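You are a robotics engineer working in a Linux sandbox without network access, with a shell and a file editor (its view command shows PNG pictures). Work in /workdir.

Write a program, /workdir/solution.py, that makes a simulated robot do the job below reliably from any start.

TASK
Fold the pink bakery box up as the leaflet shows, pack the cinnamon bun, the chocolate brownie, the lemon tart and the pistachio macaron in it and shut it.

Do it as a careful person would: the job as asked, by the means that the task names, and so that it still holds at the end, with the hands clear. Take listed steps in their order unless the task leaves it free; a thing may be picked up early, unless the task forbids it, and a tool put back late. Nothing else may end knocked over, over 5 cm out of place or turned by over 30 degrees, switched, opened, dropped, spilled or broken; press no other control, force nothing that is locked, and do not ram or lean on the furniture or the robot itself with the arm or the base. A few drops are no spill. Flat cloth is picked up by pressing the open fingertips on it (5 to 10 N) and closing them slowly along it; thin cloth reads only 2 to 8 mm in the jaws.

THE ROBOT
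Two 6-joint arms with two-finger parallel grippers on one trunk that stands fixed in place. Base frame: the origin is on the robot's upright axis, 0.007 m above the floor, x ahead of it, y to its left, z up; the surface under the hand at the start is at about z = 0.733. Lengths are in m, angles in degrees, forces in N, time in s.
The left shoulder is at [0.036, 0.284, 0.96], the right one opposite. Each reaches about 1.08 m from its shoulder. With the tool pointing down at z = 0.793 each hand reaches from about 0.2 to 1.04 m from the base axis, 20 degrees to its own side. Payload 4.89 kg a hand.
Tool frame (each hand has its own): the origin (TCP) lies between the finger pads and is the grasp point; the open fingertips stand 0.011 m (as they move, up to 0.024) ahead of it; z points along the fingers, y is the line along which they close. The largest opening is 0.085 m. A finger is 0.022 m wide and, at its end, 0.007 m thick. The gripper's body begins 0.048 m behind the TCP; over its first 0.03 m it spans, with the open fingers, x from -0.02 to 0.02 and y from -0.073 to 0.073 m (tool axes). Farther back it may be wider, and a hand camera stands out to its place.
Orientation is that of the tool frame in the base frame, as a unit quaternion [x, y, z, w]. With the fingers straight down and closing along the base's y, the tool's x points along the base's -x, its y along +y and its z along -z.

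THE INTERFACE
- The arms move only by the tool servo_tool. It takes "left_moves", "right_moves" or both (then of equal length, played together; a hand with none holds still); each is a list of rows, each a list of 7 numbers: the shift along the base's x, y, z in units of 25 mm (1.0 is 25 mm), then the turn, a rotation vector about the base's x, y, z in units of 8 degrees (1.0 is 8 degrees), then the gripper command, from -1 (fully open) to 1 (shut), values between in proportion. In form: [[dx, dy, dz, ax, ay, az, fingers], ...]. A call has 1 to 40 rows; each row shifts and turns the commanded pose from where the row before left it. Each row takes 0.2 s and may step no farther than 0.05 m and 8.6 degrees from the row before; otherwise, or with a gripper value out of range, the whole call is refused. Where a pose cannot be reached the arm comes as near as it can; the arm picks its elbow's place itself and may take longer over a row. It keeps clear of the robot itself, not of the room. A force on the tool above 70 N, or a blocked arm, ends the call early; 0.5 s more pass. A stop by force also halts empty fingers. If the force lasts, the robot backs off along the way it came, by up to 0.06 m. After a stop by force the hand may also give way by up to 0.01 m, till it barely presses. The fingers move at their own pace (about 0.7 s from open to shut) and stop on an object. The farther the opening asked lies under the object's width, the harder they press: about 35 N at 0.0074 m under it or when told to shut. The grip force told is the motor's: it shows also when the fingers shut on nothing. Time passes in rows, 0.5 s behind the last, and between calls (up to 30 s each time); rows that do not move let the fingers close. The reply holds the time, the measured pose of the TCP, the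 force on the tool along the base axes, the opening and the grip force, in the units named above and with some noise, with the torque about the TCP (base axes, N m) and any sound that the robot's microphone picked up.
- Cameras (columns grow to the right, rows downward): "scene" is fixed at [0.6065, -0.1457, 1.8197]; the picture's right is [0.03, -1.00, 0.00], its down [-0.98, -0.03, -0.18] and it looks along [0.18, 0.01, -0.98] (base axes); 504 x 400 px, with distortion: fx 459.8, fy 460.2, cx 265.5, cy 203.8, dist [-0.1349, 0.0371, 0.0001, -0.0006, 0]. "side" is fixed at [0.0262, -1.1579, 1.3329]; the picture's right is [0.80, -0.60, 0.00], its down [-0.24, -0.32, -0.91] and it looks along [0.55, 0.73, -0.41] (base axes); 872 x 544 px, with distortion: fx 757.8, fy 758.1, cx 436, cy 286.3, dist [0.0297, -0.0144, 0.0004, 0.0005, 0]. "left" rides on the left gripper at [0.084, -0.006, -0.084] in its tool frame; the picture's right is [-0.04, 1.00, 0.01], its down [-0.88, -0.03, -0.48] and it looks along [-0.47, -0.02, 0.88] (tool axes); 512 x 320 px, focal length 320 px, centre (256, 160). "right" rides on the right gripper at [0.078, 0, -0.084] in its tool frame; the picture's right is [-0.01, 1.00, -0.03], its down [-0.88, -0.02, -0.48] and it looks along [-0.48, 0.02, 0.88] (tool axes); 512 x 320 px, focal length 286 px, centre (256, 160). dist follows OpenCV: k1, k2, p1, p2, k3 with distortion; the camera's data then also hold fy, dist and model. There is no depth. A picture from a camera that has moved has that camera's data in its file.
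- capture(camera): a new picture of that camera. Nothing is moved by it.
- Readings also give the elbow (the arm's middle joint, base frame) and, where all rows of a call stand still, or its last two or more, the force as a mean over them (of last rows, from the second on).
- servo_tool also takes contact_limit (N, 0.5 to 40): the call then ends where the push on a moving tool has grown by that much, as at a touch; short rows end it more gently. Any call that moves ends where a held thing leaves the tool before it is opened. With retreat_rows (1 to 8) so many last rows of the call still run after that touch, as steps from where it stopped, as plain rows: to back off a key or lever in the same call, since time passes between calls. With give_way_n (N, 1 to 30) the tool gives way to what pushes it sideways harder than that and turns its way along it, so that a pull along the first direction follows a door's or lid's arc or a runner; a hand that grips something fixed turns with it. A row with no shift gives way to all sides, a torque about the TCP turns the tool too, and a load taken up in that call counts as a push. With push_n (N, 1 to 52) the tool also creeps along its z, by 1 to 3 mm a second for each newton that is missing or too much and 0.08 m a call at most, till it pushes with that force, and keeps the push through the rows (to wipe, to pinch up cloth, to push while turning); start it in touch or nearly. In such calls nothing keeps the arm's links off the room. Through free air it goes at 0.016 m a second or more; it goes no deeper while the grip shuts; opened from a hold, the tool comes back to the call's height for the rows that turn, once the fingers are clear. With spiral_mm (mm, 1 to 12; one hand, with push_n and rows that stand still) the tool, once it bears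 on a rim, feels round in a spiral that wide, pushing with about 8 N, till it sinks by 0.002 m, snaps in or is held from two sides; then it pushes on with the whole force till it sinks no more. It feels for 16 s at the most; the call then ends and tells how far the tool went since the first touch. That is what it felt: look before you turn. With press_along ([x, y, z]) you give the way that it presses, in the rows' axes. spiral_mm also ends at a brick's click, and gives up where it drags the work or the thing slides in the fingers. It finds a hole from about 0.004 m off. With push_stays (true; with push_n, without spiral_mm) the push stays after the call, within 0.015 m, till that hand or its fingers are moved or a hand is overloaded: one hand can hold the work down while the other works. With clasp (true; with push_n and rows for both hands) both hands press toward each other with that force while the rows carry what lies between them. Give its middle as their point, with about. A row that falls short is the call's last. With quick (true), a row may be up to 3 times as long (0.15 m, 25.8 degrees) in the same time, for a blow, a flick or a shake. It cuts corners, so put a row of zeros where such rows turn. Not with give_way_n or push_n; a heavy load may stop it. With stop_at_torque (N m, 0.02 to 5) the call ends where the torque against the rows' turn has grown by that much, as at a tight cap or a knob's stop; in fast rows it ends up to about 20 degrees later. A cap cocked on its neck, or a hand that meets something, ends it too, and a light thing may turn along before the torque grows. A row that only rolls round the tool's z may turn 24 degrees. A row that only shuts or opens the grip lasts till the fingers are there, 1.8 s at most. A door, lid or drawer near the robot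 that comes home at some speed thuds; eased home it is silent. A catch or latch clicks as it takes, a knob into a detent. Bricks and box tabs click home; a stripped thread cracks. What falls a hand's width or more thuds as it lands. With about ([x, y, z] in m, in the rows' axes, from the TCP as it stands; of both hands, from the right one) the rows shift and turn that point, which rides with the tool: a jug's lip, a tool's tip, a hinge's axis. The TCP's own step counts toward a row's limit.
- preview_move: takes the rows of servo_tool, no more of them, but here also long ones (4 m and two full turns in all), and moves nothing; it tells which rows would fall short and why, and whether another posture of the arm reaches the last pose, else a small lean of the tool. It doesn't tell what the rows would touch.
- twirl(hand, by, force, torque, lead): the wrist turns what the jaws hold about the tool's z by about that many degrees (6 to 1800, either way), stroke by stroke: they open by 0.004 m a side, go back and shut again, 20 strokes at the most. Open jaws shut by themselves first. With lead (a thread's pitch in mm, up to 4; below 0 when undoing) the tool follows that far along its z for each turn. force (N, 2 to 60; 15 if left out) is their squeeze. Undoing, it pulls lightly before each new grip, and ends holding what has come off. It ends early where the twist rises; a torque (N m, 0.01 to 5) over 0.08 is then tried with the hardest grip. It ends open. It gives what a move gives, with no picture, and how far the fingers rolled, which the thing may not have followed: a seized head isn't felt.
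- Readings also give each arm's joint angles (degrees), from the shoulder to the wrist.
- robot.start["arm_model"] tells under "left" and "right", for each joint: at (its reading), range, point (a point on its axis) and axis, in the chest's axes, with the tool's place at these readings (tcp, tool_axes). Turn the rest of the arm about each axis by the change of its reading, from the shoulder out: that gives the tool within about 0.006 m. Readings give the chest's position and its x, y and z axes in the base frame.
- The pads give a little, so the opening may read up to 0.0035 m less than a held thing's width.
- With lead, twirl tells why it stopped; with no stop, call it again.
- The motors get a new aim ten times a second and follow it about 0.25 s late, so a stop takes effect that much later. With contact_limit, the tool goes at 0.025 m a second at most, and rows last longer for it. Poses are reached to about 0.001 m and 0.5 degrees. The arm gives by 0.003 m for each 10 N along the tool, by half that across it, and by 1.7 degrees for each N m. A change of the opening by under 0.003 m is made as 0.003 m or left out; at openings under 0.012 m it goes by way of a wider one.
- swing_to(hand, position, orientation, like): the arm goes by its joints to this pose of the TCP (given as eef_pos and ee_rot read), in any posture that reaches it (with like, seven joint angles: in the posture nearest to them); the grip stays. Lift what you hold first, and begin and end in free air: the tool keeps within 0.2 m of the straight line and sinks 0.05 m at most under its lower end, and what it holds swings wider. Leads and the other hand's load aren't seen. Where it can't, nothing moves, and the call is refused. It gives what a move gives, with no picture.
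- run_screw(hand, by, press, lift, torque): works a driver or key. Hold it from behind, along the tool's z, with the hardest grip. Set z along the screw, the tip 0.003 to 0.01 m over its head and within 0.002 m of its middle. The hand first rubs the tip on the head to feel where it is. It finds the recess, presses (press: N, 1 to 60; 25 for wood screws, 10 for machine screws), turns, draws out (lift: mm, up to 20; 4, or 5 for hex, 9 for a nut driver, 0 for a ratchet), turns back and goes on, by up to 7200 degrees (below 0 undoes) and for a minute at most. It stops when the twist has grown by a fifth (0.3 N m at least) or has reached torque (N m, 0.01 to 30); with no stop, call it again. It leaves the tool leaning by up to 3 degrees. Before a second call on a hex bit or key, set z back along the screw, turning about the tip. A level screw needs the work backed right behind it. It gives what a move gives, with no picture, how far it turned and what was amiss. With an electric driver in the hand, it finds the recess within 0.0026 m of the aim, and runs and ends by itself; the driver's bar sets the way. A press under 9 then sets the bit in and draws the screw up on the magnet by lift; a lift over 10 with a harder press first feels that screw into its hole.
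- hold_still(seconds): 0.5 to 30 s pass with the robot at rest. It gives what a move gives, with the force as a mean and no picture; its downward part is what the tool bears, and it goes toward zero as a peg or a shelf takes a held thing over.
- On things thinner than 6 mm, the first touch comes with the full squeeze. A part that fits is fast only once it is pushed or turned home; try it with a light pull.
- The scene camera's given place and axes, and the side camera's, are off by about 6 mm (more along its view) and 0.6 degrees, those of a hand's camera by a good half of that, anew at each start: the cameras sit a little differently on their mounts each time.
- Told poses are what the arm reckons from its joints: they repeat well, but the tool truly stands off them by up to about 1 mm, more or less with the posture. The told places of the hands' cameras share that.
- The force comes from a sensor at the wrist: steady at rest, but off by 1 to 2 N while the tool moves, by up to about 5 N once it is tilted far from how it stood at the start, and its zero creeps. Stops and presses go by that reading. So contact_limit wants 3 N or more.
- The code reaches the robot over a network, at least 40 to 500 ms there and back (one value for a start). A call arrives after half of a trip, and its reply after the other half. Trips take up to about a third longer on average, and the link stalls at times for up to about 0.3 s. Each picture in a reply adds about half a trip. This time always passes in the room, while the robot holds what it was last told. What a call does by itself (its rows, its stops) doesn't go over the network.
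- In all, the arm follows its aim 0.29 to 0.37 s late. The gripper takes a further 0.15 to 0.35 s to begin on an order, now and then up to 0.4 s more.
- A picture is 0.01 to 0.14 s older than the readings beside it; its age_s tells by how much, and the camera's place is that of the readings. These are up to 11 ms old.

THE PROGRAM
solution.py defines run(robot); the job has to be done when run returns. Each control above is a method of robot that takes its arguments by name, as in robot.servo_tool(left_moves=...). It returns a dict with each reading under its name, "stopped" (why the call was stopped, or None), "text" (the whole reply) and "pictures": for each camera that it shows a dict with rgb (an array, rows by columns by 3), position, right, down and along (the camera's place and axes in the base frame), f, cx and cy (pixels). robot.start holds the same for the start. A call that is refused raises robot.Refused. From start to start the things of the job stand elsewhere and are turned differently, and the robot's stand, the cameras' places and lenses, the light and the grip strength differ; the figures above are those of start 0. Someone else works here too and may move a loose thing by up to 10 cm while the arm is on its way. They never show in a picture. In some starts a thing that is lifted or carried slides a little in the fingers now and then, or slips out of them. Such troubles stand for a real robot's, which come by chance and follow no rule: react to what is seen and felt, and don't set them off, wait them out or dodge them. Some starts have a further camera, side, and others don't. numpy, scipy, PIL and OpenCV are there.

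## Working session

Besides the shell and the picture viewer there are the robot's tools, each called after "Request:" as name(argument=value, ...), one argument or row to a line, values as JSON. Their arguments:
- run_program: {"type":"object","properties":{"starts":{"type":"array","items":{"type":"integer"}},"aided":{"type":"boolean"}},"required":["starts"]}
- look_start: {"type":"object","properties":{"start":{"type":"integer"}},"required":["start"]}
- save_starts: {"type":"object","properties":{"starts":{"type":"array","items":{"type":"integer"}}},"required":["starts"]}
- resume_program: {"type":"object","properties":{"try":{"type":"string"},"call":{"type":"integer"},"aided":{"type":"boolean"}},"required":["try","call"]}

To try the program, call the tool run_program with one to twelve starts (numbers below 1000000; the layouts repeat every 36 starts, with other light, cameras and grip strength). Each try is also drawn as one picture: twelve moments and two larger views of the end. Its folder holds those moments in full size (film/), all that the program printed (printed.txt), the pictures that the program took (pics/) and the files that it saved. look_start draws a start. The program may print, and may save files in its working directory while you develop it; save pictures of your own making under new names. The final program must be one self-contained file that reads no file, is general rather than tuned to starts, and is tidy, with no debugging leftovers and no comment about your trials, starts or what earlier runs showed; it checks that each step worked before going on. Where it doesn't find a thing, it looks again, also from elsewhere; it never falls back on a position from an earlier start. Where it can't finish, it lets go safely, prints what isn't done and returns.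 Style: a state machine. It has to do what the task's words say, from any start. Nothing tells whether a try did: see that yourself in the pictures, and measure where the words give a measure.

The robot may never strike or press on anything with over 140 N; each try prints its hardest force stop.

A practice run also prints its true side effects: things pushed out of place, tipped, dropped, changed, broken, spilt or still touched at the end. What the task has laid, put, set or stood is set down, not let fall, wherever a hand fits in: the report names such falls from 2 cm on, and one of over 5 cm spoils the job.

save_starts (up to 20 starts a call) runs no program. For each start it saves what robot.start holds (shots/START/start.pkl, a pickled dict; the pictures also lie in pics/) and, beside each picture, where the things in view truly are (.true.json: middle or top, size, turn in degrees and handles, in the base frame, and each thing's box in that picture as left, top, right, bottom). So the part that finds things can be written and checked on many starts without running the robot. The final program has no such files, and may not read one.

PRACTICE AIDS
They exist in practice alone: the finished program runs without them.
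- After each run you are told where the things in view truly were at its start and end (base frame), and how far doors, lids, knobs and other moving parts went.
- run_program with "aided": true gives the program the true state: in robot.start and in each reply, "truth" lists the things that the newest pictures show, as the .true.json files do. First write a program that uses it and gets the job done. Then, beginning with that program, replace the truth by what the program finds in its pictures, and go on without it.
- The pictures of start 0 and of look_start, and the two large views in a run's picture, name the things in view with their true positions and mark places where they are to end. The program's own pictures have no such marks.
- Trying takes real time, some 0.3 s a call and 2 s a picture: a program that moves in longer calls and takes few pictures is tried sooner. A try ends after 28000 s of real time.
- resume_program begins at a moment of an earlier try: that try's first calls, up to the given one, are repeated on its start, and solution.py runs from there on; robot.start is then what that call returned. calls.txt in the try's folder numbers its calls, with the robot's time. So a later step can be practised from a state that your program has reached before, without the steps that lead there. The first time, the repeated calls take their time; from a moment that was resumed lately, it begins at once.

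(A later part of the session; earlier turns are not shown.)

```bash
cd /workdir; cat src/b_see.py src/d_plan.py
```

```text
# ------------------------------------------------------------------ seeing

PINK, DARK = np.float32([1, -2, 1]), np.float32([0, -0.2, -0.2])
BOARD = np.array([295.0, 111.0, 12.0])


class View:
    """A picture and the place of its camera, put right by the error of the camera's mount."""

    def __init__(self, camera, picture, mounts):
        self.camera, self.picture, self.mounts = camera, picture, mounts
        self.position = 1000 * np.array(picture['position'])
        self.axes = np.array([picture[name] for name in ('right', 'down', 'along')])
        self.colour = np.log(cv2.GaussianBlur(np.float32(picture['rgb']), (0, 0), 0.7) + 12)
        self.pink = self.colour @ PINK

    def project(self, points):
        """Pixel places of points of the base frame."""
        mount, lens = self.mounts[self.camera], self.picture
        seen = turn(mount[3:], 1).apply((points - self.position) @ self.axes.T + mount[:3])
        x, y = np.clip(seen[:, :2] / np.maximum(seen[:, 2:], 1), -5, 5).T
        k1, k2, p1, p2, k3 = lens.get('dist', np.zeros(5))
        r = x * x + y * y
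        gain = 1 + r * (k1 + r * (k2 + r * k3))
        x, y = (x * gain + 2 * p1 * x * y + p2 * (r + 2 * x * x),
                y * gain + 2 * p2 * x * y + p1 * (r + 2 * y * y))
        return np.c_[lens['f'] * x + lens['cx'], lens.get('fy', lens['f']) * y + lens['cy']]

    def plan(self, frame, us, vs, w=0.0):
        """The colours of a level plane, by u and v; zero where the picture ends."""
        grid = np.stack(np.meshgrid(us, vs, [w], indexing='ij'), -1).reshape(-1, 3)
        pixels = np.float32(self.project(frame.to_base(grid))).reshape(len(us), len(vs), 2)
        return cv2.remap(self.colour, pixels, None, cv2.INTER_LINEAR)

    def outline(self, frame, angles):
        """Points on the box's outline in this view: place, pixel, outward normal and panel."""
        eye, (rows, columns) = frame.from_base(self.position), self.pink.shape
        cover, samples = np.zeros((rows, columns), np.uint8), []
        for index, (corners, normal) in enumerate(folded(angles).values()):
            face = corners + normal * CARD / 2 * np.sign((eye - corners[0]) @ normal)
            drawn = self.project(frame.to_base(face))
            cv2.fillPoly(cover, [np.int32(np.round(drawn))], 1)
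            sense = np.sign(cv2.contourArea(np.float32(drawn), True))
            for i in range(len(face)):
                dx, dy = drawn[i] - drawn[i - 1]
                length = np.hypot(dx, dy)
                for point in np.linspace(face[i - 1], face[i], min(int(length / 4), 40) + 1)[1:-1]:
                    samples.append((*point, sense * dy / length, -sense * dx / length, index))
        samples = np.reshape(samples, (-1, 6))
        pixels, normals = self.project(frame.to_base(samples[:, :3])), samples[:, 3:5]
        keep = np.all((pixels > 6) & (pixels < (columns - 7, rows - 7)), axis=1)
        keep &= ~along(cover, pixels, normals, np.arange(2, 9), order=0).any(axis=1)
        return samples[keep, :3], pixels[keep], normals[keep], samples[keep, 5]

    def edges(self, frame, angles, search):
        """The points of the outline near which the pink ends, with the pixels where it does."""
        points, pixels, normals, _ = self.outline(frame, angles)
        offsets = np.arange(-search, search + 0.1, 0.25)
        steps = sum(sign * along(self.pink, pixels, normals, offsets - sign * d)
                    for sign in (1, -1) for d in (0.75, 1.75)) / 2
        best = steps.argmax(axis=1)
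        found = (steps.max(axis=1) > 0.07) & (best > 0) & (best < len(offsets) - 1)
        return points[found], (pixels + offsets[best, None] * normals)[found], normals[found]


def along(image, pixels, normals, offsets, order=1):
    """An image's values at these offsets along each pixel's normal."""
    places = pixels[:, None] + normals[:, None] * np.reshape(offsets, (1, -1, 1))
    return map_coordinates(image, [places[..., 1], places[..., 0]], order=order, mode='nearest')


def fit_box(views, frame, angles, searches=(8, 4, 2), height=0.01, calibrate=False):
    """Lays the box's outline on the pictures; returns its frame and the share that matches.

    height is the doubt about the table's height. With calibrate, the blank also
    serves as a target from which the errors of the cameras' mounts are found.
    """
    mounts = views[0].mounts
    cameras = sorted({view.camera for view in views}) if calibrate else []
    doubts = np.ravel([np.array([3, 3, 6, 0.35, 0.35, 0.35]) * (1 if c in HANDS else 2) for c in cameras])

    def misses(x, matches):
        mounts.update(zip(cameras, x[4:].reshape(-1, 6).copy()))
        trial = frame.moved(*x[:4])
        return np.concatenate([np.sum((view.project(trial.to_base(points)) - pixels) * normals, axis=1)
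                               for view, (points, pixels, normals) in zip(views, matches)])

    def costs(x, matches, scale):
        miss = misses(x, matches)
        return np.r_[miss / np.hypot(1, miss / scale), x / np.r_[100, 100, height, 30, doubts]]

    for search in searches:
        matches = [view.edges(frame, angles, search) for view in views]
        start = np.concatenate([np.zeros(4)] + [mounts[c] for c in cameras])
        x = least_squares(costs, start, args=(matches, search / 2), max_nfev=25).x
        close = np.sum(abs(misses(x, matches)) < 1.5)
        frame = frame.moved(*x[:4])
    return frame, close / max(sum(len(view.outline(frame, angles)[0]) for view in views), 50)


def search_shape(view, frame, us, vs, tint, polygons, yaws):
    """The frame in which flat polygons best cover a patch that has more of a tint than its ground."""
    cell = us[1] - us[0]
    slope = np.dstack(np.gradient(cv2.GaussianBlur(view.plan(frame, us, vs) @ tint, (0, 0), 1.2)))
    slope /= np.linalg.norm(slope, axis=2, keepdims=True) + 0.03
    half, found = int(np.linalg.norm(np.vstack(polygons), axis=1).max() / cell) + 4, []
    for yaw in yaws:
        shape = np.zeros((2 * half + 1, 2 * half + 1), np.float32)
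        for corners in polygons:
            drawn = turn(W, yaw).apply(corners)[:, 1::-1] / cell + half
            cv2.fillPoly(shape, [np.int32(np.round(drawn))], 1)
        pattern = np.dstack(np.gradient(cv2.GaussianBlur(shape, (0, 0), 0.8)))
        _, score, _, (j, i) = cv2.minMaxLoc(cv2.matchTemplate(slope, pattern, cv2.TM_CCORR))
        found.append((score, us[i + half], vs[j + half], yaw))
    _, u, v, yaw = max(found)
    return frame.moved(u, v, 0, yaw)


def search_blank(view, table):
    return search_shape(view, Frame(table * W), np.arange(100, 1500, 5.0), np.arange(-1100, 1100, 5.0),
                        PINK, [panel.corners for panel in PANELS.values()], range(-60, 61, 3))


def search_board(view, edge):
    """The frame of the dark serving board, which lies to the left of the box."""
    corners = BOARD * [(1, 1, 0), (1, -1, 0), (-1, -1, 0), (-1, 1, 0)] / 2
    return search_shape(view, edge.moved(w=BOARD[2]), np.arange(-70, 550, 3.0), np.arange(20, 700, 3.0),
                        DARK, [corners], range(-90, 90, 2))


def search_table_edge(view, box):
    """A frame on the table's near edge, with u pointing over the table: where its colour first breaks off."""
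    cell = 2.0
    us, vs = np.arange(0, -400, -cell), np.arange(-520, 400, cell)
    blank = np.zeros((len(us), len(vs)), np.uint8)
    for panel in PANELS.values():
        cv2.fillPoly(blank, [np.int32((panel.corners[:, 1::-1] - (vs[0], 0)) / (cell, -cell))], 1)
    colour = view.plan(box, us, vs)
    steps = np.linalg.norm(colour[4:] - colour[:-4], axis=2) * (1 - cv2.dilate(blank, np.ones((13, 13)))[2:-2])
    breaks = (steps[:-1] > 0.25) & (steps[:-1] >= steps[1:])
    points = np.c_[us[breaks.argmax(axis=0) + 2], vs][breaks.any(axis=0)]
    lines = []
    for yaw in np.arange(-45, 45, 0.5):
        support = np.exp(-((points @ (cos(yaw), sin(yaw)) - us[:, None]) / 3) ** 2).sum(axis=1)
        lines.append((support.max(), us[support.argmax()], yaw))
    _, u, yaw = max(lines)
    return box.moved(yaw=yaw).moved(u)


# ------------------------------------------------------- poses at the box

BACK_HINGE = np.array([0, -91.5, CARD / 2])
LID_HINGE = BACK_HINGE + 53.1 * W
FRONT_FOOT = 93.0 * V
HOLDING = stance(-90, 120, 25)
BESIDE = stance(0, 135, 20)
PRYING = stance(90, -90, 24)
PINCHING = stance(0, 180, 26)
ROLLING = leaning(90, 8) * stance(0, 180, 28)
PINCH = at((0, 88, 16), PINCHING, 5, 3)


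def lid_axes(angle):
    """The directions along the lid and out of its inner face when it is raised by this angle."""
    return arc(-V, W, angle), arc(W, V, angle)


def behind_lid(angle, radius, rows=1):
    """The shut fingers against the outside of the raised lid."""
    lean = np.interp(angle, (50, 90), (50, 28))
    return at(BACK_HINGE + radius * lid_axes(angle)[0] - CARD / 2 * lid_axes(angle)[1],
              stance(90, -90, lean), rows=rows, x=-HALF_FINGER)


def on_lid(angle, radius, rows=2):
    """The shut fingers on the lid when it is bent by this angle over the upright back wall."""
    out, inward = lid_axes(90 + angle)
    return at(LID_HINGE + radius * out - CARD / 2 * inward + 2 * W, stance(90, -90, 30), rows=rows,
              x=np.interp(angle, (50, 70), (-HALF_FINGER, HALF_FINGER)))


def on_flap(slope, bend, rows=2, off=0.0):
    """The shut fingers on the flap, with the lid at this slope and the flap bent by this angle."""
    point = (LID_HINGE + 173.4 * arc(V, W, slope) + 27 * arc(V, W, slope - bend)
             + (CARD / 2 + off) * arc(V, W, slope - bend + 90))
    return at(point, stance(-90, 110, 30), rows=rows, x=-HALF_FINGER)


def astride_rim(side, raised, bend, twist, gap, rows=1, off=0.0):
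    """The jaws round the rim of a wing (side 0: the flap) that is bent by one angle, turned by another."""
    up, inward = lid_axes(raised)
    if side:
        hinge, out, end, width, slant = BACK_HINGE + 184 * up + 82 * side * U, side * U, up, 46, 15
    else:
        hinge, out, end, width, slant = BACK_HINGE + 226.5 * up, up, -U, 47, 85
    flat, across = arc(out, inward, twist), arc(out, inward, twist + 90)
    z, x = -arc(end, flat, slant), arc(flat, -end, slant)
    rim = hinge + width * arc(out, inward, bend) + CARD / 2 * arc(out, inward, bend - 90)
    point = rim - 15 * flat + HALF_FINGER * x + (gap / 2 - off) * across
    x = x if side else -x
    return at(point, Rotation.from_matrix(np.c_[x, np.cross(z, x), z]), gap, rows)


def on_wing(side, bend, rows=1):
    """The shut fingers against a wing of the lid, which lies flat."""
    out = side * U
    point = (82 * out - 235 * V + CARD / 2 * W + 37 * arc(out, W, bend) + CARD / 2 * arc(out, W, bend - 90)
             + np.interp(bend, (30, 90, 135), (26, 13, 7)) * out)
    return at(point, stance(90, -90, 15), rows=rows, x=HALF_FINGER)


def tipped(angle):
    """The pinch on the front wall when the tray is tipped onto its front edge."""
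    rotation = turn(U, -angle)
    return Pose(FRONT_FOOT + rotation.apply(PINCH.position - FRONT_FOOT), rotation * PINCH.rotation)


def board_gap(board, place, front):
    """How far the box's front, at this distance from its middle, keeps from the board."""
    rim = np.linspace((-95, front, 0), (95, front, 0), 12)
    outside = abs(board.from_base(place.to_base(rim))[:, :2]) - BOARD[:2] / 2
    return np.linalg.norm(np.maximum(outside, 0), axis=1).min()


def spare_reach(place, poses):
    return min(posture_in(place, hand, pose)[0] for hand, pose in poses)


def place_for_blank(edge, board, box):
    """Where both arms reach the flat blank best; its near side lies well on or well over the table's edge."""
    farthest = [('left', at((0, 47, 58), ROLLING)), ('left', at((3, 78, 100), HOLDING)),
                ('right', at((128, 120, 90), stance(90, 180, 10))),
                ('right', at((115, 45, 90), leaning(0, 3.5) * PRYING, OPEN))]
    here, options = edge.from_base(box.origin)[1], []
    for inset in (160, 118, 110):
        for shift in range(-200, 101, 5):
            place = edge.moved(inset, here + shift)
            gap = board_gap(board, place, 204)
            if gap > 30:
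                merit = min(spare_reach(place, farthest), 25) + inset / 8 + min(gap, 60) / 10 - abs(shift) / 40
                options.append((merit, place))
    return max(options, key=lambda option: option[0])[1]


def place_for_tray(edge, board, box):
    """Where the lid's wings are in the right arm's reach and the tray is handy for packing."""
    farthest = [('left', PINCH), ('right', astride_rim(FAR, 32, 0, 45, 60, off=40)),
                ('right', astride_rim(FAR, 68, 0, 45, 60, off=40)), ('right', shifted(on_wing(FAR, 20), 90 * W))]
    packing = [(hand, at((0, 0, 60), stance())) for hand in HANDS]
    here, options = edge.from_base(box.origin)[1], []
    for inset in range(120, 201, 20):
        for shift in range(-40, 121, 20):
            for yaw in range(0, -26, -5):
                place = edge.moved(inset, here + shift, 0, yaw)
                wing = edge.from_base(place.to_base([-82, -235, 0]))[0]
                if board_gap(board, place, 95) > 80:
                    merit = (min(spare_reach(place, farthest), 25) + min(spare_reach(place, packing), 10) / 10
                             + min(wing, 20) / 5 + inset / 40 + yaw / 10 - abs(shift) / 100)
                    options.append((merit, place))
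    return max(options, key=lambda option: option[0])[1]
```

```bash
cd /workdir; cat src/f_job.py
```

```text
# ----------------------------------------------------------------- the job

class Job:
    """The states of the job. Each does one step, checks it and raises Failed if it has not worked."""

    def __init__(self, robot):
        self.robot, self.arms = robot, Arms(robot)
        self.mounts = {camera: np.zeros(6) for camera in ('scene', 'side') + HANDS}
        self.angles, self.pinching = {}, False
        self.edge = self.board = None

    @property
    def box(self):
        return self.arms.frame

    # ---- looking

    def look(self, camera):
        return View(camera, self.robot.capture(camera=camera)['pictures'][camera], self.mounts)

    def look_from(self, hand, point, rotation, gap=OPEN):
        self.arms.travel(hand, at(point, rotation, gap))
        return self.look(hand)

    def locate(self, views, **options):
        """Takes the box's place from these pictures; tells how far it was from the expected one."""
        frame, share = fit_box(views, self.box, self.angles, **options)
        if share < 0.35:
            raise Failed('the box is not seen as expected')
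        moved, self.arms.frame = self.box.distance(frame), frame
        return moved

    def expect(self, hand, folds):
        self.angles.update(folds)
        self.look(hand), self.look('scene')

    def park(self, *hands):
        """Takes hands up and back, out of the scene camera's way."""
        for hand in hands:
            self.arms.rise(hand, max(170 - self.arms.aim(hand).position[2], 0))
            place = self.box.from_base(np.array([400, 330 if hand == 'left' else -520, 1020]))
            self.arms.travel(hand, Pose(place, stance(-self.box.yaw), OPEN))

    # ---- the flat blank

    def find_blank(self):
        self.park(*HANDS)
        view = self.look('scene')
        self.arms.frame = search_blank(view, 738.0)
        self.locate([view], height=5)
        self.edge = search_table_edge(view, self.box)
        self.board = search_board(view, self.edge)
        self.overview = view

    def place_blank(self):
        """Feels the table's height and slides the blank to where both arms can work on it."""
        arms, rotation = self.arms, stance(0, 180, 6)
        views = [self.overview, self.look_from('right', (-60, -90, 210), stance(70, 200, 10)),
                 self.look_from('right', (-20, -70, 150), rotation)]
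        self.locate(views, searches=(24, 10, 4, 2), height=15, calibrate=True)
        arms.move('right', at((-20, -70, 20), rotation, 0, 5))
        if not arms.move('right', at((-20, -70, -15), rotation), step=2, contact_limit=3):
            raise Failed('the hand did not meet the blank')
        arms.frame = self.box.moved(w=arms.tip('right', x=HALF_FINGER)[2] - CARD)
        self.locate(views, searches=(4, 2), height=1, calibrate=True)
        self.edge = search_table_edge(self.overview, self.box)
        self.board = search_board(self.overview, self.edge)
        place, press = place_for_blank(self.edge, self.board, self.box), at((-20, -70, -5), rotation, rows=4)
        for _ in range(7):
            if self.box.distance(place) < 7:
                break
            there = self.carried(press, place)
            arms.move('right', shifted(press, 20 * W, 2), press)
            arms.move('right', shifted(between(press, there, 0.3), -min(self.box.distance(place) / 4, 20) * V),
                      there, step=3)
            arms.rise('right', 25)
            arms.frame = self.box.toward(place, 0.75)
            self.locate([self.look('scene')], searches=(20, 10, 4, 2))
        arms.rise('right', 80)
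        views = [self.look_from('right', (-40, -75, 170), rotation), self.look_from('right', (-40, -160, 170), PRYING),
                 self.look_from('left', (-70, 130, 170), PINCHING), self.look_from('left', (-20, 110, 170), HOLDING),
                 self.look('scene')]
        self.locate(views, searches=(14, 8, 4, 2), height=0.5, calibrate=True)
        if self.box.distance(place) > 16:
            raise Failed('the blank has not come to its place')

    def carried(self, pose, place):
        """Where a hand that holds the box stands once the box is at another place."""
        return Pose(self.box.from_base(place.to_base(pose.position)), turn(W, place.yaw - self.box.yaw) * pose.rotation,
                    pose.gap)

    # ---- sides and ears

    def pry(self, hand, pad, width, lifts, push, bow=0.0):
        """Works a flat panel's edge up by the friction of one pad; returns the table's height as felt."""
        arms = self.arms

        def felt():
            offset = arms.aim(hand).position - pad(0, 0).position
            return offset @ (pad(1, 0).position - pad(0, 0).position), offset[2]

        outward = pad(1, 0).position - pad(0, 0).position
        arms.move(hand, pad(width - 15, 14, 4))
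        if not arms.move(hand, pad(width - 15, -6), step=1.5, contact_limit=3):
            raise Failed('the finger did not meet the card')
        table = felt()[1] - CARD
        arms.move(hand, pad(width - 15, table + 8), pad(width + 8, table + 8, 2))
        unloaded = arms.force(hand)
        for lift in lifts:
            arms.move(hand, pad(width + 8, table + 3, 2), pad(width + 6, table - 0.5, 2),
                      pad(width + 3, table - 0.5, 2))
            if not arms.move(hand, pad(width - 9, table - 0.5), step=1.5, contact_limit=5):
                raise Failed("the finger did not meet the card's edge")
            depth, more = felt()[0], 3.0
            for _ in range(5):
                depth -= more
                arms.move(hand, pad(depth, table - 0.5, 2))
                more = min(2.5, 0.28 * (push - (arms.force(hand) - unloaded) @ outward))
                if more < 0.6:
                    break
            angles = np.linspace(3, lift, lift // 5 + 1)
            radii = width - np.minimum(angles / 10, bow)
            arms.move(hand, *[pad(depth - width + r * cos(a), table + r * sin(a)) for a, r in zip(angles, radii)],
                      Pose(rows=4))
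            arms.move(hand, pad(width + 8, table + 0.88 * width * sin(lift), 3))
        return table

    def raise_side(self, side):
        """Pries a side up and holds it far over, so that it stays nearly upright when it springs back."""
        arms, width, rotation = self.arms, 53.5, leaning(90 - 90 * side, 3.5) * PRYING

        def pad(out, w, rows=1, v=45):
            return at((side * (86.5 + out), v, w), rotation, OPEN, rows, y=-side * OPEN / 2)

        def over(angle):
            return pad(41.5 * cos(angle) + 1.5 * sin(angle), table + 1.5 + 41.5 * sin(angle) - 1.5 * cos(angle), v=-5)

        arms.hold_down('left', (3, 78, 6), HOLDING, 40)
        arms.travel('right', pad(width - 15, 90, v=-30))
        table = self.pry('right', pad, width, (20, 40), 14)
        arms.move('right', pad(width + 6, table + 2, 3, -5), Pose(),
                  *[pad(width * cos(a) - 1, table + width * sin(a) - 12, v=-5) for a in np.linspace(16, 90, 13)])
        arms.move('right', *[over(a) for a in (100, 110, 120, 130, 139)])
        arms.wait(30)
        arms.move('right', *[over(a) for a in (115, 90, 60)], pad(25, 90, 2, -5))
        self.expect('right', {('side', side): 80})

    def turn_ear(self, side, end):
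        """Sweeps an ear round until it nearly lies on its side wall; it springs back to a right angle."""
        arms = self.arms
        if end == BACK:
            hand, rotation = 'right', stance(90)
            arms.hold_down('left', (3, 78, 6), HOLDING, 40)
        elif side == FAR:
            hand, rotation = 'right', stance(90, 180, 10)
            arms.hold_down('left', (-60, 185, 5), BESIDE, 30)
        else:
            hand, rotation = 'left', BESIDE
            arms.hold_down('right', (0, -48, 5), stance(90, -90, 18), 35)
            arms.let_up('left')

        def behind(angle, w=19):
            tip = np.interp(angle, (20, 110), (46, 40)) * arc(V, -U, angle) + 14 * arc(U, V, angle) + (91, 88, w)
            return at(tip * (side, end, 1), rotation)

        arms.travel(hand, behind(-32, 90))
        arms.move(hand, behind(-32), step=30)
        arms.move(hand, *[behind(a) for a in np.linspace(-15, 158, 13)], Pose(rows=8))
        arms.move(hand, *[behind(a) for a in (130, 105, 80, 65)], behind(65, 90))
        self.expect(hand, {('ear', side, end): 85})
        if end == FRONT:
            self.square_side(hand, side, 0 if side == FAR else 70, rotation)

    def square_side(self, hand, side, v, rotation):
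        """Pushes a side upright until its ears stand on the base."""
        self.arms.move(hand, at((125 * side, v, 90), rotation), at((125 * side, v, 42), rotation, rows=3))
        met = self.arms.move(hand, at((88 * side, v, 42), rotation), step=3, contact_limit=5)
        self.arms.move(hand, at((122 * side, v, 42), rotation, rows=6), at((122 * side, v, 95), rotation, rows=2))
        if not met:
            raise Failed('a side is not standing')

    # ---- the front wall

    def raise_front(self):
        """Pries the front wall's long strip up so far that a finger gets under it."""
        arms, width, rotation = self.arms, 110.5, leaning(90, 3.5) * stance(0, 180, 20)

        def pad(out, w, rows=1):
            return at((0, 91.5 + out, w), rotation, OPEN, rows, y=OPEN / 2)

        arms.hold_down('right', (0, -48, 5), stance(90, -90, 18), 35)
        arms.travel('left', pad(width - 15, 90))
        table = self.pry('left', pad, width, (33, 55), 10, bow=3)
        arms.move('left', pad(width + 6, table + 2, 3), pad(width - 4, table + 2, 2), *[
            at((0, 89.5 + width * cos(a), table + width * sin(a) - np.interp(a, (18, 80), (27, 17))),
               leaning(90, 3.5) * stance(0, 180, np.interp(a, (30, 70), (20, 28))), OPEN, y=OPEN / 2)
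            for a in np.linspace(18, 80, 11)])
        arms.move('left', at((0, 152, 85), PINCHING, OPEN, 3, y=OPEN / 2), at((0, 204, 60), PINCHING, OPEN, 3, y=OPEN / 2),
                  at((0, 165, 130), ROLLING, OPEN, 3))
        self.expect('left', {'front': 33, 'top': 6})

    def roll_front(self):
        """Rolls the front wall over the ears while the right hand keeps the sides upright by the back ears."""
        arms, astride = self.arms, stance(90, -90, 10)

        def finger(*points):
            return [at((0, v, w), ROLLING) for v, w in points]

        def outer(v, w, gap=OPEN, lean=0.0, rows=1):
            return at((0, v, w), leaning(90, lean) * PINCHING, gap, rows, y=gap / 2)

        arms.let_up('right')
        arms.travel('right', at((0, -92, 100), astride, 80))
        arms.move('right', *[at((0, -92, w), astride, gap, 4) for w, gap in ((60, 80), (54, 72), (49, 62), (38, 62))])
        arms.move('left', at((0, 222, 130), ROLLING, 0, 4), Pose(rows=3), at((0, 222, 48), ROLLING, 0, 4))
        arms.move('left', *finger((191, 49), (177, 64), (161, 77), (144, 88), (126, 97), (106, 104)))
        arms.move('left', *finger((92, 103), (76, 99), (65, 92), (56, 83), (50, 71), (47, 58), (47, 49), (50, 41),
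                                  (54, 35), (59, 30), (62, 28)), step=5)
        arms.wait(8)
        arms.move('left', *finger((50, 41), (48, 58), (60, 85), (90, 125)), step=12)
        arms.move('left', outer(145, 115, rows=4), Pose(rows=2), outer(145, 30, lean=10, rows=4))
        arms.move('left', *[outer(93 + 53 * cos(a), 53 * sin(a) - 10, lean=10 + 0.45 * (a - 45))
                            for a in (45, 55, 65, 75, 85, 90)])
        arms.move('left', outer(93, 43, 53, 30, 5), Pose(rows=2))
        for bend, w in ((90, 40), (105, 34), (120, 28), (135, 23), (150, 19), (165, 17), (180, 16)):
            span = 39 * arc(W, -V, bend) + CARD / 2 * arc(V, W, bend) + (0, -8.5, 54.6 - w)
            arms.move('left', outer(93, w, np.linalg.norm(span), bearing(-span[1], span[2]) * (bend < 180), 3))
        arms.move('left', PINCH, Pose(rows=3))
        self.pinching = True
        self.lock_front()

    def lock_front(self):
        """Presses the rolled wall down until its tabs click into their slots."""
        arms, rotation = self.arms, stance(90, -90, 35)
        arms.move('right', shifted(arms.aim('right'), 70 * W, 5))
        arms.move('right', at((40, -20, 110), rotation, 0, 5),
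                  *[at((64, v, w), rotation, rows=3) for v, w in ((25, 85), (94.5, 85), (94.5, 64))])
        clicked = False
        for _ in range(10):
            arms.move('right', shifted(arms.aim('right'), -3.5 * W, 2))
            clicked = 'click' in arms.reading['text']
            if clicked or arms.force('right')[2] > 52:
                break
        arms.move('right', at((64, 94.5, 85), rotation, rows=3), at((64, 25, 90), rotation, rows=3),
                  at((20, -40, 140), rotation))
        if not clicked:
            raise Failed("the front wall's tabs have not clicked in")
        self.expect('right', {'front': 90, 'top': 81, 'inner': 99, ('side', NEAR): 90, ('side', FAR): 90,
                              ('ear', NEAR, FRONT): 90, ('ear', FAR, FRONT): 90})

    # ---- back wall and lid

    def place_tray(self):
        arms = self.arms
        arms.travel('right', at((0, -260, 200), stance(90, -90, 20)))
        place = place_for_tray(self.edge, self.board, self.box)
        arms.move('left', Pose(gap=1, rows=3), self.carried(tipped(0), place)._replace(rows=10), step=12)
        arms.frame = place
        self.locate([self.look_from('right', (0, -260, 170), stance(90, -90, 10)), self.look('scene')])

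    def raise_back(self, radius):
        """Tips the tray so that a finger gets under the lid, and raises lid and back wall with it."""
        arms, under = self.arms, behind_lid(17, radius + 6, 4)
        arms.travel('right', at((0, -radius - 190, 170), under.rotation))
        arms.move('left', *[tipped(a) for a in np.linspace(0, 26, 9)])
        arms.move('right', shifted(under, -70 * V, 4), under)
        arms.move('left', *[tipped(a) for a in np.linspace(23, 0, 8)])
        arms.move('right', *[behind_lid(a, radius + np.interp(a, (17, 50), (6, 0))) for a in np.linspace(25, 105, 14)])
        arms.wait(8)
        arms.move('right', *[behind_lid(a, radius) for a in range(95, 30, -10)], behind_lid(30, radius + 70),
                  behind_lid(55, 330))
        self.expect('right', {'back': 35, 'lid': 8})

    def bend_rim(self, side):
        """Twists a wing, or the flap, to a right angle between the jaws; it springs half way back."""
        arms = self.arms
        arms.move('left', shifted(tipped(0), -8 * W, 3))
        arms.travel('right', astride_rim(side, 68, 0, 45, 60, off=40),
                    *[astride_rim(side, a, 0, 45, 60, off=40) for a in np.linspace(62, 32, 7)])
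        arms.move('right', astride_rim(side, 32, 0, 45, 20, 5))
        arms.move('right', *[astride_rim(side, 32, *way, 2) for way in ((15, 52, 15), (30, 60, 12), (50, 70, 9), (70, 82, 6))])
        arms.move('right', *[astride_rim(side, 32, a, a + 8, 6) for a in (80, 87, 94, 100)])
        arms.move('right', *[astride_rim(side, 32, *way, 2) for way in ((90, 102, 14), (75, 94, 24), (60, 86, 34), (45, 80, 44))])
        arms.move('right', *[astride_rim(side, a, 45, 80, 44) for a in np.linspace(37, 68 if side else 56, 5)])
        self.expect('right', {('wing', side) if side else 'flap': 46})

    def lay_lid_flat(self):
        def on_inside(angle, rows=1):
            up, inward = lid_axes(angle)
            return at(BACK_HINGE + 165 * up + CARD / 2 * inward, leaning(180, 10) * stance(0, 90, min(angle, 15)),
                      rows=rows, x=HALF_FINGER, y=-7)

        self.arms.rise('right', 30)
        self.arms.travel('right', shifted(on_inside(55), 110 * W), on_inside(55, 4),
                         *[on_inside(a) for a in np.linspace(50, 0, 11)], Pose(rows=10))
        self.arms.rise('right', 90)
        self.expect('right', {'back': 0, 'lid': 3})

    def crease_wing(self, side):
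        """Presses a wing down onto the flat lid; it springs back to just past a right angle."""
        arms = self.arms
        arms.move('left', shifted(tipped(0), -8 * W, 3))
        arms.travel('right', shifted(on_wing(side, 20), 90 * W), on_wing(side, 20, 4))
        arms.move('right', *[on_wing(side, a, 3) for a in (35, 50, 65, 80, 95, 110, 125, 140, 152, 162, 171)])
        arms.wait(10)
        arms.move('right', *[on_wing(side, a) for a in range(160, 60, -15)], shifted(on_wing(side, 70), 70 * W, 3))
        self.expect('right', {('wing', side): 97})

    def release_tray(self):
        if self.pinching:
            self.pinching = False
            self.arms.move('left', tipped(0), Pose(gap=30, rows=3), Pose(rows=3), shifted(tipped(0), 90 * W, 4))

    def pack(self):
        self.release_tray()

    # ---- shutting

    def shut_lid(self):
        """Brings the lid over, tucks its flap in behind the front wall and presses it home."""
        arms, holding = self.arms, stance(-90, 100, 45)

        def backstop(v, w, rows):
            return at((0, v, w), stance(90, -90, 30), rows=rows, x=-HALF_FINGER)

        self.locate([self.look_from('left', (0, 110, 170), holding), self.look('scene')])
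        arms.hold_down('left', (0, 81, 65), holding, 12)
        arms.travel('right', behind_lid(55, 330), behind_lid(35, 300), behind_lid(22, 270), behind_lid(22, 203, 3))
        arms.move('right', *[behind_lid(a, 203) for a in np.linspace(29, 90, 9)])
        arms.move('right', *[on_lid(a, np.interp(a, (50, 70), (150, 128))) for a in (10, 20, 30, 40, 50, 58, 64)])
        arms.let_up('left', (0, 12, 16))
        arms.move('left', at((0, 150, 85), holding, rows=3), at((0, 150, 150), on_flap(26, 47).rotation, rows=3),
                  on_flap(26, 47, 3, 25), on_flap(26, 50, 3), on_flap(25, 56))
        arms.move('right', shifted(arms.aim('right'), (0, -15, 25), 2), backstop(-105, 90, 4), backstop(-100, 46, 3),
                  backstop(-94, 46, 2))
        for slope, bend in ((24, 65), (23, 80), (22, 92), (20, 103), (16, 104), (13, 102), (11, 98)):
            arms.move('left', on_flap(slope, bend))
        arms.move('right', backstop(-102, 46, 2), backstop(-102, 90, 2), on_lid(70, 110, 4), on_lid(78, 110, 3))
        arms.move('left', shifted(arms.aim('left'), (0, 40, 15), 3), shifted(arms.aim('left'), (0, 50, 70), 2))
        for angle in (82, 86, 90, 91.5):
            arms.move('right', on_lid(angle, 110))
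            if arms.force('right')[2] > 20:
                break
        arms.wait(10)
        arms.move('right', shifted(on_lid(90, 110), 90 * W, 4))
        self.expect('left', {'back': 88, 'lid': 93, 'flap': 87})
        self.park(*HANDS)
        self.expect('left', {})

    def run(self):
        steps = [(self.find_blank,), (self.place_blank,), (self.raise_side, NEAR), (self.raise_side, FAR),
                 (self.turn_ear, FAR, BACK), (self.turn_ear, NEAR, BACK), (self.turn_ear, FAR, FRONT),
                 (self.turn_ear, NEAR, FRONT), (self.raise_front,), (self.roll_front,), (self.place_tray,),
                 (self.raise_back, 245), (self.bend_rim, NEAR), (self.bend_rim, FAR), (self.bend_rim, 0),
                 (self.lay_lid_flat,), (self.crease_wing, NEAR), (self.crease_wing, FAR), (self.raise_back, 203),
                 (self.pack,), (self.shut_lid,)]
        for step, *arguments in steps:
            self.enter(step, *arguments)

    def enter(self, step, *arguments):
        step(*arguments)


def run(robot):
    Job(robot).run()
```

```bash
cd /workdir; cat dev/b.sh dev/hook.py dev/extra.py dev/sm.sh dev/st.sh dev/lg.sh
```

```text
#!/bin/bash
# b.sh [extra python]: development build
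cd /workdir; cat src/[a-z]_*.py dev/hook.py dev/extra.py > solution.py; echo "$1" >> solution.py; python3 -c "import ast;ast.parse(open('/workdir/solution.py').read())"


# ======================= development only
import pickle, time, traceback
np.set_printoptions(precision=1, suppress=True, linewidth=200)
AB = {'right side':'RS','left side':'LS','right front ear':'RFE','left front ear':'LFE','right back ear':'RBE','left back ear':'LBE','front wall':'FW','wall top':'WT','inner wall':'IW','back wall':'BW','lid':'LID','lid flap':'FLAP','right lid wing':'RW','left lid wing':'LW'}
def log(*a, both=False):
    for n in ('log.txt', 'sum.txt')[:1 + both]:
        with open(n, 'a') as f: print(*a, file=f)
fm = lambda x, d=0: ','.join(f'{v:.{d}f}' for v in np.round(x, d) + 0.0)
class Proxy:
    def __init__(s, robot):
        s.robot, s.start, s.Refused = robot, robot.start, robot.Refused
        s.n = 0; s.ang = {}; s.shown = {}; s.T = {}; s.job = None; s.clock = 0; s.note(robot.start)
    def note(s, r):
        s.T.update({t['name']: t for t in r.get('truth', [])}); s.clock = r.get('clock', s.clock)
        s.ang.update({AB[n[16:]]: t['now'] for n, t in s.T.items() if 'now' in t and n[16:] in AB})
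    def err(s):
        b = s.T.get('pink bakery box'); f = s.job.box
        return f"[{fm(f.from_base(np.array(b['centre']) * 1000) - [0, 0, 1.5])} {(b['yaw'] - f.yaw) % 360 - 180:.0f} {b['tilt']}]".replace('-0 ', '0 ') if b else ''
    def news(s, shown):
        new = {k: v for k, v in s.ang.items() if abs(v - shown.get(k, 0)) > (1.4 if shown is s.shown else 2.4)}; shown.update(new); e = s.err()
        out = (e if e != shown.get('box') else '') + ' ' + ' '.join(f'{k}{v:.0f}' for k, v in new.items()); shown['box'] = e
        for n, t in s.T.items():
            if 'box' not in n and 'centre' in t:
                c = np.array(t['centre']) * 1000
                if np.linalg.norm(c - shown.setdefault(n, c)) > 2.5: out += f" {n.split()[-1]}({fm(s.job.box.from_base(c))})" + (f"t{t['tilt']}" if t.get('tilt') else ''); shown[n] = c
        return out
    def call(s, name, kw):
        r = getattr(s.robot, name)(**kw); s.n += 1; s.note(r); A = s.job.arms; out = f'#{s.n} {s.clock:.0f}s '
        if name == 'capture':
            c = kw['camera']; out += c
            pickle.dump(dict(camera=c, picture=r['pictures'][c], T=s.T, ang=s.ang, state=s.state, box=(s.job.box.origin, s.job.box.yaw), angles=s.job.angles, mounts=s.job.mounts, reading={k: v for k, v in A.reading.items() if k[:4] in ('left', 'righ')}), open(f'v{s.n:03d}_{c}.pkl', 'wb'))
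        else:
            old, A.reading = A.reading, r
            for h in HANDS:
                if h + '_moves' in kw: out += f"{h[0].upper()}({fm(A.tip(h))}) F({fm(A.force(h))}) g{A.gap(h):.0f}/{A.squeeze(h):.0f} "
            A.reading = old
            if r['stopped']: out += 'STOP '
            if r['stopped'] and 'contact_limit' not in kw: log('   stop:', r['stopped'], both=True)
            out += ' '.join(l for l in r['text'].split('\n') if 'heard' in l)
        log(out, s.news(s.shown)); return r
    def servo_tool(s, **kw): return s.call('servo_tool', kw)
    def hold_still(s, **kw): return s.call('hold_still', kw)
    def capture(s, **kw): return s.call('capture', kw)
def plain(x):
    if isinstance(x, Frame): return ('#F', x.origin, x.yaw)
    if isinstance(x, View): return ('#V', x.camera, x.picture)
    if isinstance(x, tuple) and hasattr(x, '_fields'): return ('#N', type(x).__name__, [plain(y) for y in x])
    if isinstance(x, dict): return {k: plain(v) for k, v in x.items()}
    if isinstance(x, list): return [plain(v) for v in x]
    return x
def rich(x, mounts):
    if isinstance(x, tuple) and len(x) == 3 and isinstance(x[0], str) and x[0][0] == '#':
        return Frame(*x[1:]) if x[0] == '#F' else View(x[1], x[2], mounts) if x[0] == '#V' else globals()[x[1]](*[rich(y, mounts) for y in x[2]])
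    if isinstance(x, dict): return {k: rich(v, mounts) for k, v in x.items()}
    if isinstance(x, list): return [rich(v, mounts) for v in x]
    return x
class Halt(BaseException): pass
class DevJob(Job):
    def __init__(s, robot):
        P = Proxy(robot); super().__init__(P); P.job = s; s._k = 0; s._skip = 0; s._sum = {}
        if RESUME:
            d = pickle.load(open(f'/workdir/runs/{RESUME[0]}/st{RESUME[1]}.pkl', 'rb')); P.n = RESUME[1]; P.ang = d['ang']; P.T = {**d['T'], **P.T}
            s.mounts.update(d['job'].pop('mounts')); s.__dict__.update(rich(d['job'], s.mounts)); s.arms.__dict__.update(rich(d['arms'], s.mounts)); s._skip = RESUME[2] if len(RESUME) > 2 else d['k']; P.news(s._sum); P.news(P.shown)
    def locate(s, views, **o):
        m = super().locate(views, **o); log(f'   locate {m:.1f} share {fit_box(views, s.box, s.angles, searches=(2,))[1]:.2f}', s.robot.err(), *([f'{c[0]}({fm(v, 1)})' for c, v in s.mounts.items() if v.any()] if o.get('calibrate') else [])); return m
    def enter(s, step, *a):
        s._k += 1; P = s.robot; P.state = step.__name__ + ''.join(f'{x:+d}' if isinstance(x, int) else ' ' + str(x) for x in a); n = P.n
        if s._k < s._skip: return
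        pickle.dump(dict(k=s._k, ang=P.ang, T=P.T, job=plain({k: v for k, v in s.__dict__.items() if k not in ('robot', 'arms') and k[0] != '_'}), arms=plain({k: v for k, v in s.arms.__dict__.items() if k not in ('robot', 'reading')})), open(f'st{n}.pkl', 'wb'))
        if P.state == UNTIL: raise Halt()
        log('==', P.state)
        try: return super().enter(step, *a)
        except Failed as e: log('   FAILED', e, both=True); raise
        finally:
            log(f'{P.state}#{n}', P.news(s._sum), both=True); s.after(P.state, P.ang)
    def after(s, state, ang): pass
RESUME = None; UNTIL = None
def run(robot):
    try: DevJob(robot).run()
    except (Halt, Failed): pass
    except Exception: log(traceback.format_exc(), both=True)
def _after(s, state, ang):
    need = {'raise_side-1': ('RS', 60), 'raise_side+1': ('LS', 60), 'raise_front': ('FW', 18), 'raise_back+245': ('BW', 20), 'crease_wing+1': ('LW', 70)}.get(state)
    if need and ang.get(need[0], 99) < need[1]: raise Halt()
DevJob.after = _after
def _pack(s):
    s.release_tray(); s.park('left'); s.look('scene'); A = s.arms; yaw = s.board.yaw - s.box.yaw
    for u, w in ((-60, 200), (-110, 120), (30, 120)):
        p = s.box.from_base(s.board.to_base([u, 0, w])); az = bearing(*(s.box.from_base(np.array([60, 420, 0])) - p)[:2])
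        for t in (0, 10, 20, 30, 40):
            if posture_in(s.box, 'left', at(p, stance(az - 180, az, t), 85))[0] > 10: break
        s.look_from('left', p, stance(az - 180, az, t))
_pack.__name__ = 'pack'; DevJob.pack = _pack
#!/bin/bash
cd /workdir; date; N=${1:-$(ls runs | tail -1 | cut -d_ -f1)}; for D in $(ls -dv runs/${N}_*); do echo "--- ${D#runs/}: $(sed 's/  */ /g; s/ $//' $D/sum.txt | tr '\n' '|')"; done
#!/bin/bash
# st.sh run state...: the log of these states
R=$1; shift; for S in "$@"; do awk -v s="== $S" '/^==/{on=($0==s)} on' /workdir/runs/$R/log.txt | sed 's/  */ /g; s/ $//; s/^\(#[0-9]*\) [0-9]*s/\1/' | grep -v '^#[0-9]* \(scene\|left\|right\)$' | tr '\n' ';'; echo; done
#!/bin/bash
cd /workdir; date; N=$(ls runs | tail -1 | cut -d_ -f1); for D in runs/${N}_*; do echo $D; sed 's/  */ /g; s/-0,/0,/g; s/-0)/0)/g' $D/log.txt; done
```

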